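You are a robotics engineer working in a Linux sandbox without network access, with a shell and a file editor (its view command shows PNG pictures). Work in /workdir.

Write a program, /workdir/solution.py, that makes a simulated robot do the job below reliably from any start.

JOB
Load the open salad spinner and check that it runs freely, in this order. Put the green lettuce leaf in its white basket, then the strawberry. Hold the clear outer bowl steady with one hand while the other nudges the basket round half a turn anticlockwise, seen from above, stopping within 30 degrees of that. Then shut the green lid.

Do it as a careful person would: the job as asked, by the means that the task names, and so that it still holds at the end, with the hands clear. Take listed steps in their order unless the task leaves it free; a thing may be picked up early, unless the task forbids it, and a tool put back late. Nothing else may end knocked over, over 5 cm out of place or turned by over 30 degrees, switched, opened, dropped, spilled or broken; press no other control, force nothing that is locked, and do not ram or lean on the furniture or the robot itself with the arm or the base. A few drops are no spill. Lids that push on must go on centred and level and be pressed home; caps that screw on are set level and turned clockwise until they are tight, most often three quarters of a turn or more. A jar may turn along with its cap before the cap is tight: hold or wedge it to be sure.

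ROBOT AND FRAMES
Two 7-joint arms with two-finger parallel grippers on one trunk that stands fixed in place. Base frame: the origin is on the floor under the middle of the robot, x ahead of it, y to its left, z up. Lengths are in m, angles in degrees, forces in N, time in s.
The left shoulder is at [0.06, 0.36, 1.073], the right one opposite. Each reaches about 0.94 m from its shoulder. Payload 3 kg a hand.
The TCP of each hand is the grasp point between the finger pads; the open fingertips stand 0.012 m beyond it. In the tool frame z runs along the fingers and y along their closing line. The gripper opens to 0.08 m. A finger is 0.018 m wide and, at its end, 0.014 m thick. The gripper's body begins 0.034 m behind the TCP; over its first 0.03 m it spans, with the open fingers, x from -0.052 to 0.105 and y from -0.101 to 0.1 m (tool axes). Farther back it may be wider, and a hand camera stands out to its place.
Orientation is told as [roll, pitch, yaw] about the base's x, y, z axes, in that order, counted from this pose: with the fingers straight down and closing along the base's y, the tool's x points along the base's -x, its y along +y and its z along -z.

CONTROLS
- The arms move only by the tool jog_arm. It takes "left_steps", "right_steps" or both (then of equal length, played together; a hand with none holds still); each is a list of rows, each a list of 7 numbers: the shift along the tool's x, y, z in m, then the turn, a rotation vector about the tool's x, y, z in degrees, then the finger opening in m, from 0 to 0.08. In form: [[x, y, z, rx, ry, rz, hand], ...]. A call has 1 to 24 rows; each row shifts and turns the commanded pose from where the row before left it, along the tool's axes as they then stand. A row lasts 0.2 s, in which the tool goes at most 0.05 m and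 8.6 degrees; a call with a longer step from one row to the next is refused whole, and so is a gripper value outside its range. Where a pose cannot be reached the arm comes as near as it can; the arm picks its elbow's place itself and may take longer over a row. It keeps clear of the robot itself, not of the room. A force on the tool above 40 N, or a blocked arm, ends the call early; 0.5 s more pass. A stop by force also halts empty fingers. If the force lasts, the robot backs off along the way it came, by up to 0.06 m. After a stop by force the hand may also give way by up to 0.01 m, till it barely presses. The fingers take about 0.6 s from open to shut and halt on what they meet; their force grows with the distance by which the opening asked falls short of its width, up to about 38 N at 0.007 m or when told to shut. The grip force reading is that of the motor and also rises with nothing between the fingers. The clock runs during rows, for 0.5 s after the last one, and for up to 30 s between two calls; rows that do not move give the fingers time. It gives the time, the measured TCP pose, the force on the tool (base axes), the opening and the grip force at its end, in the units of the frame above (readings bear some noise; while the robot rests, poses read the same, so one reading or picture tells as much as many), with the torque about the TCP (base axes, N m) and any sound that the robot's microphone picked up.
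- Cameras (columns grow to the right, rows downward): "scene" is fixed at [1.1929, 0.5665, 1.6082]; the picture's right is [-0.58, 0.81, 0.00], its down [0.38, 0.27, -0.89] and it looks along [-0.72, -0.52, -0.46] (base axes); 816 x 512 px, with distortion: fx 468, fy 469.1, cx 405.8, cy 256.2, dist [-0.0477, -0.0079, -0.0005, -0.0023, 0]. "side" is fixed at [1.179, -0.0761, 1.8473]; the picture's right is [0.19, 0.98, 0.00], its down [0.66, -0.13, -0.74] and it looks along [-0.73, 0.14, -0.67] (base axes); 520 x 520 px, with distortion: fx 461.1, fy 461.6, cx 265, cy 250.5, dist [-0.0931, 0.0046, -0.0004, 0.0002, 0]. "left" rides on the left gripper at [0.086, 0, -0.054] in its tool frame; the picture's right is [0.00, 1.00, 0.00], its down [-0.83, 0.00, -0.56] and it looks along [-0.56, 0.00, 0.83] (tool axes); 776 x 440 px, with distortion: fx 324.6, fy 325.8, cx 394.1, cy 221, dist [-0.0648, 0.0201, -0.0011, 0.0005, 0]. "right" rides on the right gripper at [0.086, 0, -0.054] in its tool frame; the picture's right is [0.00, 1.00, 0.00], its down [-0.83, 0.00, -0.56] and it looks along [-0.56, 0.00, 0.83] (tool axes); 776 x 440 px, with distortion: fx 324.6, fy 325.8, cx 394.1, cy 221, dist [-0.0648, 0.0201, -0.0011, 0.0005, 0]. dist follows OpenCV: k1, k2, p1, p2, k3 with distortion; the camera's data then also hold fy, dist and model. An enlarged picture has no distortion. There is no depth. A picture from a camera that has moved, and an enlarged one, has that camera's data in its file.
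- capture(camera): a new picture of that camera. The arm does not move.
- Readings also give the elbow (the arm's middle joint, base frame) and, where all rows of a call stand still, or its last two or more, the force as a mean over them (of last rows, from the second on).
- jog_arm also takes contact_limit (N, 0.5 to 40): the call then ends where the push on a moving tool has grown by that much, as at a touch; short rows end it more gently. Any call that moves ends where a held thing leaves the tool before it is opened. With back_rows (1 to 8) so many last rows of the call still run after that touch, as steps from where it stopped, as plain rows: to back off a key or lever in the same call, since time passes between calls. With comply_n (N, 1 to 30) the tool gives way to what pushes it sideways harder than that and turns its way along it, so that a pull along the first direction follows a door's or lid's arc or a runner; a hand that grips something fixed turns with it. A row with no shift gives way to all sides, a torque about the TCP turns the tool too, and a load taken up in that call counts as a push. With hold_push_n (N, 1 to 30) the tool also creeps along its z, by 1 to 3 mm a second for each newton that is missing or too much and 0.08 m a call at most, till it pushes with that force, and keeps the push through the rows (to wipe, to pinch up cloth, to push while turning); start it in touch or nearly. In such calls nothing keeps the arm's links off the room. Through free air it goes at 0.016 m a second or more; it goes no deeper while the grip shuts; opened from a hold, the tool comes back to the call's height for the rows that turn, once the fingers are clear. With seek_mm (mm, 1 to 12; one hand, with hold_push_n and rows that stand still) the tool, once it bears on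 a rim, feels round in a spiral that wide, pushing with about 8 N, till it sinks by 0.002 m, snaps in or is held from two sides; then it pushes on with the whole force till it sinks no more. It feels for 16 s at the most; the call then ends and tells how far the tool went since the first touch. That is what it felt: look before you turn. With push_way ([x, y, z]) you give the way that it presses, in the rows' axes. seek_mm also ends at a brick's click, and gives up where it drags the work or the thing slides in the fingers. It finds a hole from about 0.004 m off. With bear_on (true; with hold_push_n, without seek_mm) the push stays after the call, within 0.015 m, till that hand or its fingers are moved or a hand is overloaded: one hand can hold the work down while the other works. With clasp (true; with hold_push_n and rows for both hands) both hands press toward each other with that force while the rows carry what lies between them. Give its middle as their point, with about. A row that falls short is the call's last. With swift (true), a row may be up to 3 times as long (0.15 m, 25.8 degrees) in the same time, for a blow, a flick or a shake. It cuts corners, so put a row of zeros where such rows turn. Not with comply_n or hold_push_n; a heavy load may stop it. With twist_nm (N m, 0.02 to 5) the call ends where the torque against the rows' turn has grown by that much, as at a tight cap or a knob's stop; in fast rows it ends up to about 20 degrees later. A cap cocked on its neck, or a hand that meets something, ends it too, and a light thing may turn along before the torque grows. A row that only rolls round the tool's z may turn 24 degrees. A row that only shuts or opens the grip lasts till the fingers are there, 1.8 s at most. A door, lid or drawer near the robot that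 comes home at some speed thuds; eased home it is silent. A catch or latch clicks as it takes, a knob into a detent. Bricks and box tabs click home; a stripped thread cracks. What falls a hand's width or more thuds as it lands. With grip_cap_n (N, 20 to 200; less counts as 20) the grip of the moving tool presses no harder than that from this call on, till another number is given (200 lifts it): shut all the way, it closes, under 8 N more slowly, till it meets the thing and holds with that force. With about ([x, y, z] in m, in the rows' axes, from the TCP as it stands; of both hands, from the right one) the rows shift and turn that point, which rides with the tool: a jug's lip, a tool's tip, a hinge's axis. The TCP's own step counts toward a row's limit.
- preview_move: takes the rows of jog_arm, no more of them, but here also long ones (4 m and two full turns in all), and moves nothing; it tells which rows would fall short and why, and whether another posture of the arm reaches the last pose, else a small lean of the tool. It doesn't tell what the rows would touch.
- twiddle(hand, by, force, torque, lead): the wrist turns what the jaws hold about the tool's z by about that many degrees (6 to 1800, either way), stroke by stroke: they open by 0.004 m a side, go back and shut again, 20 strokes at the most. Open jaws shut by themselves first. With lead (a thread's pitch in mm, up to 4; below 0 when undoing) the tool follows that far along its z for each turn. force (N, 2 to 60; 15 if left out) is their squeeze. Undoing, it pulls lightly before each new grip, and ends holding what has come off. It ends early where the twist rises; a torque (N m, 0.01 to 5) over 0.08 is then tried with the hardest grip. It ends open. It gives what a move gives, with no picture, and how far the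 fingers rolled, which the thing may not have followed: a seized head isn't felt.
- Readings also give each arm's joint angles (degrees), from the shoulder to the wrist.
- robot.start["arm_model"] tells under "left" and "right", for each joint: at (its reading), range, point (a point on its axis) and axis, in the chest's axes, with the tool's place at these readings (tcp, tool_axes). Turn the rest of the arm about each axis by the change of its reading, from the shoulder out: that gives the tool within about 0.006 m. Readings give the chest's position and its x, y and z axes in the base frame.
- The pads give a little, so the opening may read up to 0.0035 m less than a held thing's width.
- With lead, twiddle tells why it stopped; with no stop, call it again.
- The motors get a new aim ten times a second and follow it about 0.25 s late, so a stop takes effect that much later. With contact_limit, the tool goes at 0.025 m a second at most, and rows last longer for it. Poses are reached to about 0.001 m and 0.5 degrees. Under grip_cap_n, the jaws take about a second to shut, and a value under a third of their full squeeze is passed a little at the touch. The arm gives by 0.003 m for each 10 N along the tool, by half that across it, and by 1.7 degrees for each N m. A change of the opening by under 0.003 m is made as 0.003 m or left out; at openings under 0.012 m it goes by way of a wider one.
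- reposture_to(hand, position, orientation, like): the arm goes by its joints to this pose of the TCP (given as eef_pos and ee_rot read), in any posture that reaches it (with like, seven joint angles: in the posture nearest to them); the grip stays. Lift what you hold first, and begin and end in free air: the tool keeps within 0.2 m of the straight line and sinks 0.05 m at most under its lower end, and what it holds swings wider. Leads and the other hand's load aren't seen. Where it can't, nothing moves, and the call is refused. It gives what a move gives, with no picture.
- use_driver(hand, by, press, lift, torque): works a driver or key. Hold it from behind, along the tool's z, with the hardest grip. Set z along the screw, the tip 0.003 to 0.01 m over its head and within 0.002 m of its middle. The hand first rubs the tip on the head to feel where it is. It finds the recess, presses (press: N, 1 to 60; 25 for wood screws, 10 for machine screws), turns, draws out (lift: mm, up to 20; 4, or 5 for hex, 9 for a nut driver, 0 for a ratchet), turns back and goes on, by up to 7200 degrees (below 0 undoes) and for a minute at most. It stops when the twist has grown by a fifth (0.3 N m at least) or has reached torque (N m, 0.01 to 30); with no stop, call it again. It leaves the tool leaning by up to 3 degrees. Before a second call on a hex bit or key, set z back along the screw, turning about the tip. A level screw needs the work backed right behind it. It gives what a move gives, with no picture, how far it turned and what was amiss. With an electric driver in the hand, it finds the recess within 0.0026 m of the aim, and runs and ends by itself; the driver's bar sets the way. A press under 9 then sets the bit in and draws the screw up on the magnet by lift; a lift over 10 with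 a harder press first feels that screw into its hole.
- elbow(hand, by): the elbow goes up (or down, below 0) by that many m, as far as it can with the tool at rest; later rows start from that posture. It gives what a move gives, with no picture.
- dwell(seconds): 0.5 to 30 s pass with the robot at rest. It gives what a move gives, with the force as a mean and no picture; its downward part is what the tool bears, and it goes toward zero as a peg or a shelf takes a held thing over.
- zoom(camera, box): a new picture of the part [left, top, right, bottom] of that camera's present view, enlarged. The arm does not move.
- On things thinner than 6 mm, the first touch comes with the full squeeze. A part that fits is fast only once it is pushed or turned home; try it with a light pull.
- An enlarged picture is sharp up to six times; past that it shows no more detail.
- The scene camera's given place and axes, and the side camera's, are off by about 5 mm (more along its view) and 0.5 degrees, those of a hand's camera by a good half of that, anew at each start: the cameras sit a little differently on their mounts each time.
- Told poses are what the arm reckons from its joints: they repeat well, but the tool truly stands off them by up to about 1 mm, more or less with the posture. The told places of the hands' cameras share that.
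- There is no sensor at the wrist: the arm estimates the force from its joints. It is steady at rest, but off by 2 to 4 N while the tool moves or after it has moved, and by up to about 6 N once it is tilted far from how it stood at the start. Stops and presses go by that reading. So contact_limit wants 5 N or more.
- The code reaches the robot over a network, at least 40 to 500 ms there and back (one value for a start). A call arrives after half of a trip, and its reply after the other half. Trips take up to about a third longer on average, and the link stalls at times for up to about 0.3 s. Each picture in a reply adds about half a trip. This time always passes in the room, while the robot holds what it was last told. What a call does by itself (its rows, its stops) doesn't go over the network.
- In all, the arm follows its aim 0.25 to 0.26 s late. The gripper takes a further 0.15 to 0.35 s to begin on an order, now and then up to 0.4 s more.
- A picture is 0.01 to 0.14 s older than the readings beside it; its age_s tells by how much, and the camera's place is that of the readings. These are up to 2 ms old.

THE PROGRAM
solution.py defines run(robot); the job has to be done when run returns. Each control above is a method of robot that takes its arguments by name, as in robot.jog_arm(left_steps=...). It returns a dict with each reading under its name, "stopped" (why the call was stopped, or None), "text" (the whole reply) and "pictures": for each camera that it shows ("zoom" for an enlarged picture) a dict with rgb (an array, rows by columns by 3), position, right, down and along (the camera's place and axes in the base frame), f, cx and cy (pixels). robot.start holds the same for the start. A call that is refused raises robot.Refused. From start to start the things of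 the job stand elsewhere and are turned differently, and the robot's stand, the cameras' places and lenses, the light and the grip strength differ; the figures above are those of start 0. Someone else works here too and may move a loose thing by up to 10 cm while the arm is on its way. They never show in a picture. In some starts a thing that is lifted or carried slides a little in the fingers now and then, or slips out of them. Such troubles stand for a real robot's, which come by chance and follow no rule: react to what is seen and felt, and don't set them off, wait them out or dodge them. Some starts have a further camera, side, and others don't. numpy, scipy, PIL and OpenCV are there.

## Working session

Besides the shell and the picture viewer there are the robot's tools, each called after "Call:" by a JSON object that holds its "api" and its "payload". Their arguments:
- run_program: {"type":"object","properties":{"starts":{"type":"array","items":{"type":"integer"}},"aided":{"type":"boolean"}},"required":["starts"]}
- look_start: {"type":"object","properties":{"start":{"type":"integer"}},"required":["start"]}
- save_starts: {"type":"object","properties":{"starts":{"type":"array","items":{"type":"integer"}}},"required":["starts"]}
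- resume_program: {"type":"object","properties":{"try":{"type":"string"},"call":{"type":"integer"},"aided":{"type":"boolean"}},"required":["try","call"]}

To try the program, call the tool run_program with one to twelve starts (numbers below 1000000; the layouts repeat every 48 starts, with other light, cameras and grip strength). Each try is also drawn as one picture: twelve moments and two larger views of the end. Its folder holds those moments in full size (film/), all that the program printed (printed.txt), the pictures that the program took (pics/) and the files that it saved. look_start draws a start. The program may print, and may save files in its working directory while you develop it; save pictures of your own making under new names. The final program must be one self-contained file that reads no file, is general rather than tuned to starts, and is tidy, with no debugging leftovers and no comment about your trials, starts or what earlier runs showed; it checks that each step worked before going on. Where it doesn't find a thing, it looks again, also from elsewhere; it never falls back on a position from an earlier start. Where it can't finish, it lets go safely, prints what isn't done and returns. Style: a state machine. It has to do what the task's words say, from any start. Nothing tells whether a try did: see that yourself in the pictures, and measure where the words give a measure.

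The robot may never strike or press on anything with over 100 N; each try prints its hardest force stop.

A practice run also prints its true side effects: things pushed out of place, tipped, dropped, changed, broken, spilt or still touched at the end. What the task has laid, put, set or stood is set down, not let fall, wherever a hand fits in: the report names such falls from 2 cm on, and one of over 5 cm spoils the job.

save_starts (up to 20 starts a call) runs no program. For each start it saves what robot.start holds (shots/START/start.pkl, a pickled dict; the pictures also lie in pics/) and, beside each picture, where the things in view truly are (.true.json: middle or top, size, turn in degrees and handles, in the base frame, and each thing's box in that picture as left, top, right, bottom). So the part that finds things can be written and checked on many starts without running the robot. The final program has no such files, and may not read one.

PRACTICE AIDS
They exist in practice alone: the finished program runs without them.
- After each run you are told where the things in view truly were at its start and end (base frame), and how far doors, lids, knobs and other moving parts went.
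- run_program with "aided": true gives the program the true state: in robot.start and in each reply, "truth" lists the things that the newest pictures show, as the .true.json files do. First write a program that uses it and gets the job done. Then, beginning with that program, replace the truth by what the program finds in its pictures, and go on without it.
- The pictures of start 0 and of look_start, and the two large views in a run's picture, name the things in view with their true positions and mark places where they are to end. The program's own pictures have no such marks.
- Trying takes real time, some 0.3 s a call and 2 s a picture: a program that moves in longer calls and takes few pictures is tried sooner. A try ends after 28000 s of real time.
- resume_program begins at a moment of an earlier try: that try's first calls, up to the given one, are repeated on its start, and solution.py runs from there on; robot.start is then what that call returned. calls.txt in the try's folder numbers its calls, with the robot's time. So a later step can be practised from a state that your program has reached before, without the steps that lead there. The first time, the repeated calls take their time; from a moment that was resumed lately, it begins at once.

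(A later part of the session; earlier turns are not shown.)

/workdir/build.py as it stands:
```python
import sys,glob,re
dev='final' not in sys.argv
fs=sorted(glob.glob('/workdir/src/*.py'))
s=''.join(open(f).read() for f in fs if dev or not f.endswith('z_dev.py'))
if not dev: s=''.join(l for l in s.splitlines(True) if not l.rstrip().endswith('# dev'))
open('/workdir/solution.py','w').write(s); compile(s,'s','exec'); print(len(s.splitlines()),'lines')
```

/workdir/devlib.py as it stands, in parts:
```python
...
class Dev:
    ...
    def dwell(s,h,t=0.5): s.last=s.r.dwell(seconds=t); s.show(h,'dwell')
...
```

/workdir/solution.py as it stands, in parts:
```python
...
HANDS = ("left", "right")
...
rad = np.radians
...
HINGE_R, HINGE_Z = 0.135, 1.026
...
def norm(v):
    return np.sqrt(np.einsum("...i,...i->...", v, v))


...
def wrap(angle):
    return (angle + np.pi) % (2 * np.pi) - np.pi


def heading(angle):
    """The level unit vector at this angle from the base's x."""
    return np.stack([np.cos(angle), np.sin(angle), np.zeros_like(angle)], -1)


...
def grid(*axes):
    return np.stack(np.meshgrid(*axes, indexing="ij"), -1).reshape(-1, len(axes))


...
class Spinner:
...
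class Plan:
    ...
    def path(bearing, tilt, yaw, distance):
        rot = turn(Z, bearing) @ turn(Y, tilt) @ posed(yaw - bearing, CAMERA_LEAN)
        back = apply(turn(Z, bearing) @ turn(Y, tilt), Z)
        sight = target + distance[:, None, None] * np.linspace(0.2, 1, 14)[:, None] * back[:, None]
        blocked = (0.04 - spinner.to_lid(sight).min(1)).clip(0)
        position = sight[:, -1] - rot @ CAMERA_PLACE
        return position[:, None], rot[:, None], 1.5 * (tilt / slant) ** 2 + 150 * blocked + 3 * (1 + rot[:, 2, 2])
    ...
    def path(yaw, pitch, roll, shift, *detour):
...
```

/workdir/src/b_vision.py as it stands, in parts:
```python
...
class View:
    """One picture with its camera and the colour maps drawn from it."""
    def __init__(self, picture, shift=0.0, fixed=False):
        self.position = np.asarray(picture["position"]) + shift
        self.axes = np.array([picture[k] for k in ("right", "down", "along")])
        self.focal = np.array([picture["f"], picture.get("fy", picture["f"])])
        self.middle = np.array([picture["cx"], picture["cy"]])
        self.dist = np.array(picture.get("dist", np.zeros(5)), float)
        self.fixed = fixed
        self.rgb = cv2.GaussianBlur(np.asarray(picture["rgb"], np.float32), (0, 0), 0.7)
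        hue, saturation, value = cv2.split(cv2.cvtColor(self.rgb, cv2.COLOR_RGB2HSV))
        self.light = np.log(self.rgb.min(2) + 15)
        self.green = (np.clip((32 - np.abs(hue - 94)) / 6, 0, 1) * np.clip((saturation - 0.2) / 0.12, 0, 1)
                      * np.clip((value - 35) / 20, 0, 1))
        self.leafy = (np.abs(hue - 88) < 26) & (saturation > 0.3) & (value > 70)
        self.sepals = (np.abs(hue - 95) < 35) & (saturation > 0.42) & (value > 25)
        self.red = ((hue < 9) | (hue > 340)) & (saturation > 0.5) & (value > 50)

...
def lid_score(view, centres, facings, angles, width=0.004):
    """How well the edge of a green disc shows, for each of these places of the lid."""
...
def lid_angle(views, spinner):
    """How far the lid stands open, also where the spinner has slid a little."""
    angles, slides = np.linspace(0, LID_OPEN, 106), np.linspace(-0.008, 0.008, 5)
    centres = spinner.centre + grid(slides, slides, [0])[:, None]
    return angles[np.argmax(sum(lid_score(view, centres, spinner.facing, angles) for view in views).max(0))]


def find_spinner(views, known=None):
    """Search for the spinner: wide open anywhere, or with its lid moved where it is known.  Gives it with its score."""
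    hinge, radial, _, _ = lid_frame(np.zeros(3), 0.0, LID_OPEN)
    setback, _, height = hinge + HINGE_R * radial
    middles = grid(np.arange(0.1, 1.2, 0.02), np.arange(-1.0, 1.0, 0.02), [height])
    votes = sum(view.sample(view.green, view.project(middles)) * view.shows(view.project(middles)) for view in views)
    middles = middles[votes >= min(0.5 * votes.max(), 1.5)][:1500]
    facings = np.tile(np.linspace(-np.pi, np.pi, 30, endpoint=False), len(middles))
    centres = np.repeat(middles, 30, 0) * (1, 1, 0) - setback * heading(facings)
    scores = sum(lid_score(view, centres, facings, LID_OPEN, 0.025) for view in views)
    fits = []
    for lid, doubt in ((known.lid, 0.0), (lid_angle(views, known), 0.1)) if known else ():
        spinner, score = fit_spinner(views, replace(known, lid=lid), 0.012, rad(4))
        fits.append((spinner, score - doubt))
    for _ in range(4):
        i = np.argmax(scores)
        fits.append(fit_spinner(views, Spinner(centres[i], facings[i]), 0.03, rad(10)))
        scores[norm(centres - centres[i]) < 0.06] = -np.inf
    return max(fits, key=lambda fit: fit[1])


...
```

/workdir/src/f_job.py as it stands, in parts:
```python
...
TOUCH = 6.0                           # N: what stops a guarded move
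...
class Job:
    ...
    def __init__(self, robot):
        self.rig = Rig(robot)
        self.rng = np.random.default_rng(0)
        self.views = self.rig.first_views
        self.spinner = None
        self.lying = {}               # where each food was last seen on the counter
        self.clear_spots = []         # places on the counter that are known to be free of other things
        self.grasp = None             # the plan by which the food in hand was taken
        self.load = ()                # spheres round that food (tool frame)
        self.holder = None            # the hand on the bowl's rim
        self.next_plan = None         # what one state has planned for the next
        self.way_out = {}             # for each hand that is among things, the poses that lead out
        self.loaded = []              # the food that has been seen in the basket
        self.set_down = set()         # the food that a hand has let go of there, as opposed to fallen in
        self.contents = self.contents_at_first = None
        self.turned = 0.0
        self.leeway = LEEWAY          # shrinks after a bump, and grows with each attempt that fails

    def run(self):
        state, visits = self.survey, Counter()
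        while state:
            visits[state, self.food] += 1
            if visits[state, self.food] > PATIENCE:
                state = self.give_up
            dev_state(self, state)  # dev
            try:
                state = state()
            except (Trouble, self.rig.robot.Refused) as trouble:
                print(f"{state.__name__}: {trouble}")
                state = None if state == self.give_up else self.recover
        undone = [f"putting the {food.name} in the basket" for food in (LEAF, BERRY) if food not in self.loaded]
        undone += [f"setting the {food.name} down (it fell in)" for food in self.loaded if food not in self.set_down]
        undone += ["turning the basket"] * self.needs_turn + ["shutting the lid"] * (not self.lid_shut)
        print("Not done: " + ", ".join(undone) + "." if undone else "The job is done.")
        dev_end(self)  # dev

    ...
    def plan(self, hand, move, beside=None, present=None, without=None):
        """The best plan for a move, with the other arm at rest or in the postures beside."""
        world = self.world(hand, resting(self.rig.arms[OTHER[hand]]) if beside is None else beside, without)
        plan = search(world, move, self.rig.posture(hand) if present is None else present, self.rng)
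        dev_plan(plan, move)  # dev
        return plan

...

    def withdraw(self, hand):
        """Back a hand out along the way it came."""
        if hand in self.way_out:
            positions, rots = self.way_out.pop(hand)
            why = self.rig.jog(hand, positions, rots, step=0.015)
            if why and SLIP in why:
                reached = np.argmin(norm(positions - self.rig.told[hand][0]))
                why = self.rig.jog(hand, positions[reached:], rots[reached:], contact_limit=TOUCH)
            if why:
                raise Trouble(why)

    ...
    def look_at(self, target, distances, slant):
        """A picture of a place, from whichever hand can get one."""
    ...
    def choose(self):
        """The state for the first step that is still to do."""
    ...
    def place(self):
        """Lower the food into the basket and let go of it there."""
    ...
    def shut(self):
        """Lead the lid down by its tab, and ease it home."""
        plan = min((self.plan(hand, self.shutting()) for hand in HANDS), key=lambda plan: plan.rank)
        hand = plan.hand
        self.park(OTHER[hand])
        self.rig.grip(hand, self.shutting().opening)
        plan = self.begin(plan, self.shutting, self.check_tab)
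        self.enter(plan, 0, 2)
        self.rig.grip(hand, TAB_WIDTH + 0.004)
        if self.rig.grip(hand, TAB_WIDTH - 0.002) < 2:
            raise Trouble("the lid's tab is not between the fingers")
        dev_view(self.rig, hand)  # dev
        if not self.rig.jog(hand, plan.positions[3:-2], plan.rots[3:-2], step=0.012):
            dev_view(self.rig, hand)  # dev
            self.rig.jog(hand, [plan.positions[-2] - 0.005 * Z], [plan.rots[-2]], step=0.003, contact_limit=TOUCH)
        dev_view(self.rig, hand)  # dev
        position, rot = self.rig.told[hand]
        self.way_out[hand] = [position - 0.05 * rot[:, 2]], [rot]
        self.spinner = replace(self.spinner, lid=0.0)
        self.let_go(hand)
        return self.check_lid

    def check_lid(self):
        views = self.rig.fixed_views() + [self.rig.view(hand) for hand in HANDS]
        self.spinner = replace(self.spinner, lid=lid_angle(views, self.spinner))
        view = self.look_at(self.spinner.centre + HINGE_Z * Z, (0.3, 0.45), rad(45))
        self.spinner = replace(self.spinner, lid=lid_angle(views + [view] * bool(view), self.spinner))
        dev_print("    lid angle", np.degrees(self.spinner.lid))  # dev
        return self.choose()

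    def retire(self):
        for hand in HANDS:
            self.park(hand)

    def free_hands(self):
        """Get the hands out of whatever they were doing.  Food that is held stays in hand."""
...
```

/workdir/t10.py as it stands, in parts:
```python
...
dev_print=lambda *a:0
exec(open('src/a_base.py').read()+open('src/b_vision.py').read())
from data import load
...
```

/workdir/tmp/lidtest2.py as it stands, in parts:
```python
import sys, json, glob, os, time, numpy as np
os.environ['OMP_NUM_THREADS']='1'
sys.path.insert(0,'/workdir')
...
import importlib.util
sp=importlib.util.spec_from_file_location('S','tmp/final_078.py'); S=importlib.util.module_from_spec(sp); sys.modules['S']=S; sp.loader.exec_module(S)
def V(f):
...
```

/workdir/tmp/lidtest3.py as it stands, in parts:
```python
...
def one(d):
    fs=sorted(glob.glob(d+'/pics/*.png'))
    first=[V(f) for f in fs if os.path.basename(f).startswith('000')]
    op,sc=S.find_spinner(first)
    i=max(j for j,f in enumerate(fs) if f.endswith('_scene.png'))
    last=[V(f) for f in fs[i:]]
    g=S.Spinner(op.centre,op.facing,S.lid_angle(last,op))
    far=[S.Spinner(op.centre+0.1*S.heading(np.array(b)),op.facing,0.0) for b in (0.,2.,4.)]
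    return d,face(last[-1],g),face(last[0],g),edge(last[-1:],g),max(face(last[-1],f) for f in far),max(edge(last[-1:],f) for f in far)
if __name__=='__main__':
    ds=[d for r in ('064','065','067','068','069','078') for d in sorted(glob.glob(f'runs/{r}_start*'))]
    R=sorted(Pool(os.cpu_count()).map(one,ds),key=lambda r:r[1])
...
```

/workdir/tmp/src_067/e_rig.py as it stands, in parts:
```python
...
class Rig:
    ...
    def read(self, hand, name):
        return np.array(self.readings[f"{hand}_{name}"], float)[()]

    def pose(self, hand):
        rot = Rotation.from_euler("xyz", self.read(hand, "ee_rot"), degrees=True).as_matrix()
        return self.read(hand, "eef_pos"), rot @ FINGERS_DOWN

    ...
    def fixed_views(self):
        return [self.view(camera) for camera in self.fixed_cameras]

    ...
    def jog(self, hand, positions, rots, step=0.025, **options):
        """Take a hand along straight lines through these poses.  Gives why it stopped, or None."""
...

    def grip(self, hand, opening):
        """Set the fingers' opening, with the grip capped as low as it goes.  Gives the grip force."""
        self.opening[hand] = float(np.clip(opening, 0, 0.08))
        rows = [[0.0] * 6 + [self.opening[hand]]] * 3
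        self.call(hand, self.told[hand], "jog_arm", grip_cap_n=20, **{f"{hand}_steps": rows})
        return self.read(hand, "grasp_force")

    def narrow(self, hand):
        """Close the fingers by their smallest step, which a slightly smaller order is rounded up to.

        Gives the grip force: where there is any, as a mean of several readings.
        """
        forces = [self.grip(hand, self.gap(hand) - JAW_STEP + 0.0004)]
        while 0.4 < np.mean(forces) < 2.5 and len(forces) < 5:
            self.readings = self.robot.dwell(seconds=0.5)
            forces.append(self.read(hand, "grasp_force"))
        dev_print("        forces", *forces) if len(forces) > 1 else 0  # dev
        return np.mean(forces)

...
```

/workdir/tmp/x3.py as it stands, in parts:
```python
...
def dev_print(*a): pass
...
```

View /workdir/tmp/v.png

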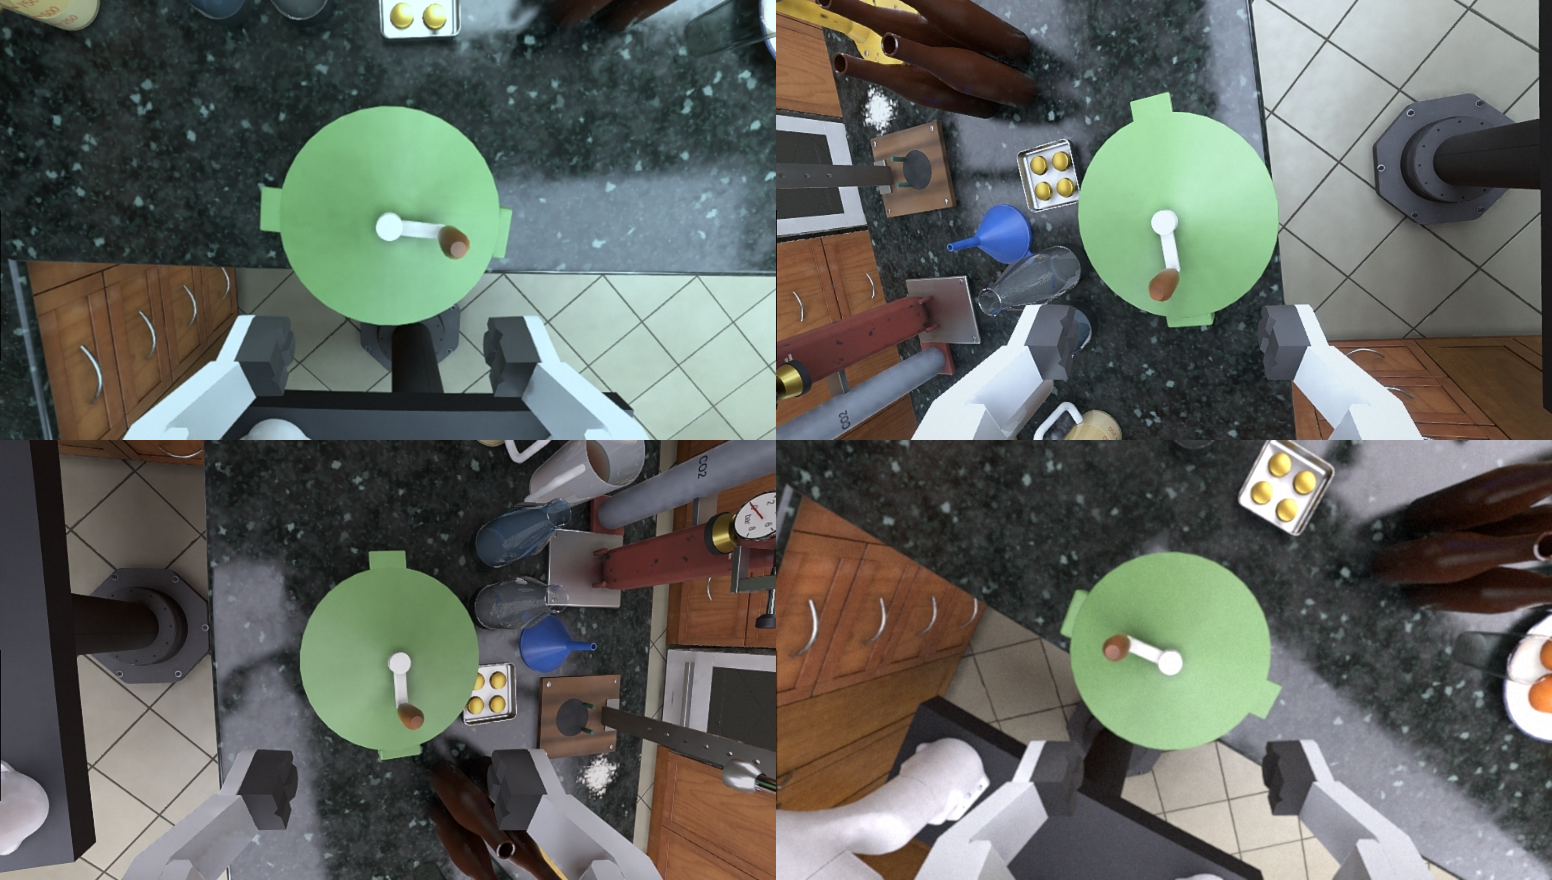

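```bash
cd /workdir; cp -r src tmp/src_078; python - <<'EOF'
def sub(f,a,b):
    s=open(f).read(); assert s.count(a)==1,(f,a,s.count(a)); open(f,'w').write(s.replace(a,b))
sub('src/b_vision.py','''        self.green = (np.clip((32 - np.abs(hue - 94)) / 6, 0, 1) * np.clip((saturation - 0.2) / 0.12, 0, 1)
                      * np.clip((value - 35) / 20, 0, 1))
''','''        bluest = 126 + 16 * np.clip((value - 90) / 40, 0, 1)      # what is bright may be green under a blue cast
        self.green = (np.clip(np.minimum(hue - 62, bluest - hue) / 6, 0, 1) * np.clip((saturation - 0.2) / 0.12, 0, 1)
                      * np.clip((value - 35) / 20, 0, 1))
''')
sub('src/b_vision.py','''def find_spinner(views, known=None):''','''def lid_in_place(view, spinner):
    """Whether a close picture shows the lid's edge within a few centimetres of where it should be."""
    slides = np.linspace(-0.03, 0.03, 21)
    return lid_score(view, spinner.centre + grid(slides, slides, [0]), spinner.facing, spinner.lid).max() > 0.2


def find_spinner(views, known=None):''')
sub('src/f_job.py','''        self.turned = 0.0
''','''        self.turned = 0.0
        self.strayed = False          # whether the spinner left its place as the lid was shut
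''')
sub('src/f_job.py','''["shutting the lid"] * (not self.lid_shut)
''','''["shutting the lid"] * (not self.lid_shut)
        undone += ["leaving the shut spinner in its place"] * self.strayed
''')
sub('src/f_job.py','''            self.rig.jog(hand, [plan.positions[-2] - 0.005 * Z], [plan.rots[-2]], step=0.003, contact_limit=TOUCH)
''','''            self.ease_down(hand, plan.positions[-2] - 0.008 * Z, plan.rots[-2])
''')
sub('src/f_job.py','''    def withdraw(self, hand):''','''    def ease_down(self, hand, lowest, rot):
        """Lower what a hand holds till it sinks no more, and pause, so that it can be let go of without a jolt."""
        for _ in range(6):
            height = self.rig.pose(hand)[0][2]
            self.rig.jog(hand, [lowest], [rot], step=0.003, contact_limit=TOUCH)
            if height - self.rig.pose(hand)[0][2] < 0.0015:
                break
        self.rig.pause(5)             # the sideways strain on the grip eases meanwhile

    def withdraw(self, hand):''')
sub('src/f_job.py','''    def check_lid(self):
        views = self.rig.fixed_views() + [self.rig.view(hand) for hand in HANDS]
        self.spinner = replace(self.spinner, lid=lid_angle(views, self.spinner))
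        view = self.look_at(self.spinner.centre + HINGE_Z * Z, (0.3, 0.45), rad(45))
        self.spinner = replace(self.spinner, lid=lid_angle(views + [view] * bool(view), self.spinner))
        dev_print("    lid angle", np.degrees(self.spinner.lid))  # dev
        return self.choose()
''','''    def check_lid(self):
        """See how far the lid stands open, and that the spinner has stayed in its place."""
        views = self.rig.fixed_views() + [self.rig.view(hand) for hand in HANDS]
        self.spinner = replace(self.spinner, lid=lid_angle(views, self.spinner))
        for distances in ((0.3, 0.45), (0.45, 0.55), (0.25, 0.3)):
            views += filter(None, [self.look_at(self.spinner.centre + HINGE_Z * Z, distances, rad(45))])
            self.spinner = replace(self.spinner, lid=lid_angle(views, self.spinner))
            dev_print("    lid angle", np.degrees(self.spinner.lid))  # dev
            if lid_in_place(views[-1], self.spinner):
                return self.choose()
        self.strayed = True
        return self.give_up
''')
sub('src/e_rig.py','''            self.readings = self.robot.dwell(seconds=0.5)
''','''            self.pause(0.5)
''')
sub('src/e_rig.py','''    def grip(self, hand, opening):''','''    def pause(self, seconds):
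        self.readings = self.robot.dwell(seconds=seconds)

    def grip(self, hand, opening):''')
EOF
python build.py final; cp solution.py tmp/cand.py; cp tmp/final_078.py solution.py
cat > tmp/lidtest4.py <<'EOF'
import sys, json, glob, os, time, numpy as np
os.environ['OMP_NUM_THREADS']='1'
from PIL import Image
from multiprocessing import Pool
import importlib.util
def load(n,f):
    sp=importlib.util.spec_from_file_location(n,f); S=importlib.util.module_from_spec(sp); sys.modules[n]=S; sp.loader.exec_module(S); return S
O=load('O','tmp/final_078.py'); N=load('N','tmp/cand.py')
def V(S,f):
    p=json.load(open(f[:-3]+'json')); p['rgb']=np.array(Image.open(f).convert('RGB'))
    return S.View(p, fixed=('scene' in f or 'side' in f))
def edge(S,view,sp):
    sl=np.linspace(-0.03,0.03,21)
    return S.lid_score(view,sp.centre+S.grid(sl,sl,[0]),sp.facing,sp.lid).max()
def one(d):
    fs=sorted(glob.glob(d+'/pics/*.png'))
    f0=[f for f in fs if os.path.basename(f).startswith('000')]
    a,sa=O.find_spinner([V(O,f) for f in f0]); b,sb=N.find_spinner([V(N,f) for f in f0])
    c,sc=N.find_spinner([V(N,f) for f in f0 if 'side' not in f])
    i=max(j for j,f in enumerate(fs) if f.endswith('_scene.png'))
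    last=[V(N,f) for f in fs[i:]]
    g=N.Spinner(b.centre,b.facing,N.lid_angle(last,b))
    far=[N.Spinner(b.centre+0.1*N.heading(np.array(t)),b.facing,0.0) for t in (0.,2.,4.)]
    return d,edge(N,last[-1],g),max(edge(N,last[-1],f) for f in far),np.degrees(g.lid),sa,sb,sb-sa,1000*N.norm(a.centre-b.centre),abs(np.degrees(N.wrap(a.facing-b.facing))),sc,1000*N.norm(c.centre-b.centre)
if __name__=='__main__':
    ds=[d for r in ('052','053','064','065','067','068','069','078') for d in sorted(glob.glob(f'runs/{r}_start*'))]
    R=sorted(Pool(os.cpu_count()).map(one,ds),key=lambda r:r[1])
    for r in R[:8]: print('%s edge %.2f far %.2f lid %.0f'%r[:4])
    np.set_printoptions(suppress=True,linewidth=200)
    print('edge far lid old new gain shift turn noside shift'); print(np.percentile([r[1:] for r in R],[0,5,50,95,100],axis=0).round(2))
EOF
time python tmp/lidtest4.py
```

```text
1572 lines
runs/053_start493 edge 0.00 far 0.00 lid 105
runs/078_start1123 edge 0.00 far 0.00 lid 4
runs/078_start1141 edge 0.07 far 0.11 lid 0
runs/064_start1006 edge 0.28 far 0.04 lid 0
runs/067_start1034 edge 0.39 far 0.05 lid 2
runs/069_start1069 edge 0.39 far 0.04 lid 4
runs/067_start1025 edge 0.40 far 0.10 lid 0
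runs/065_start1015 edge 0.41 far 0.06 lid 0
edge far lid old new gain shift turn noside shift
[[  0.     0.     0.     1.69   1.69  -0.01   0.     0.     1.4    0.  ]
 [  0.39   0.05   0.     1.9    1.9   -0.     0.     0.     1.6    0.  ]
 [  0.62   0.07   0.     2.6    2.61   0.     0.     0.     2.18   0.32]
 [  0.75   0.1    2.25   3.39   3.39   0.     0.     0.     2.93   6.64]
 [  0.84   0.11 105.     4.07   4.07   0.66   0.34   0.75   3.63  11.86]]
real	3m21.867s
user	6m19.468s
sys	0m16.040s
```

```bash
cd /workdir && python build.py final && cmp solution.py tmp/cand.py; cp solution.py tmp/final_101.py; wc -l solution.py; python -m py_compile solution.py && echo ok; grep -n "ease_down\|strayed\|lid_in_place" solution.py
```

```text
1572 lines
1572 solution.py
ok
310:def lid_in_place(view, spinner):
1100:        self.strayed = False          # whether the spinner left its place as the lid was shut
1117:        undone += ["leaving the shut spinner in its place"] * self.strayed
1201:    def ease_down(self, hand, lowest, rot):
1518:            self.ease_down(hand, plan.positions[-2] - 0.008 * Z, plan.rots[-2])
1532:            if lid_in_place(views[-1], self.spinner):
1534:        self.strayed = True
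```

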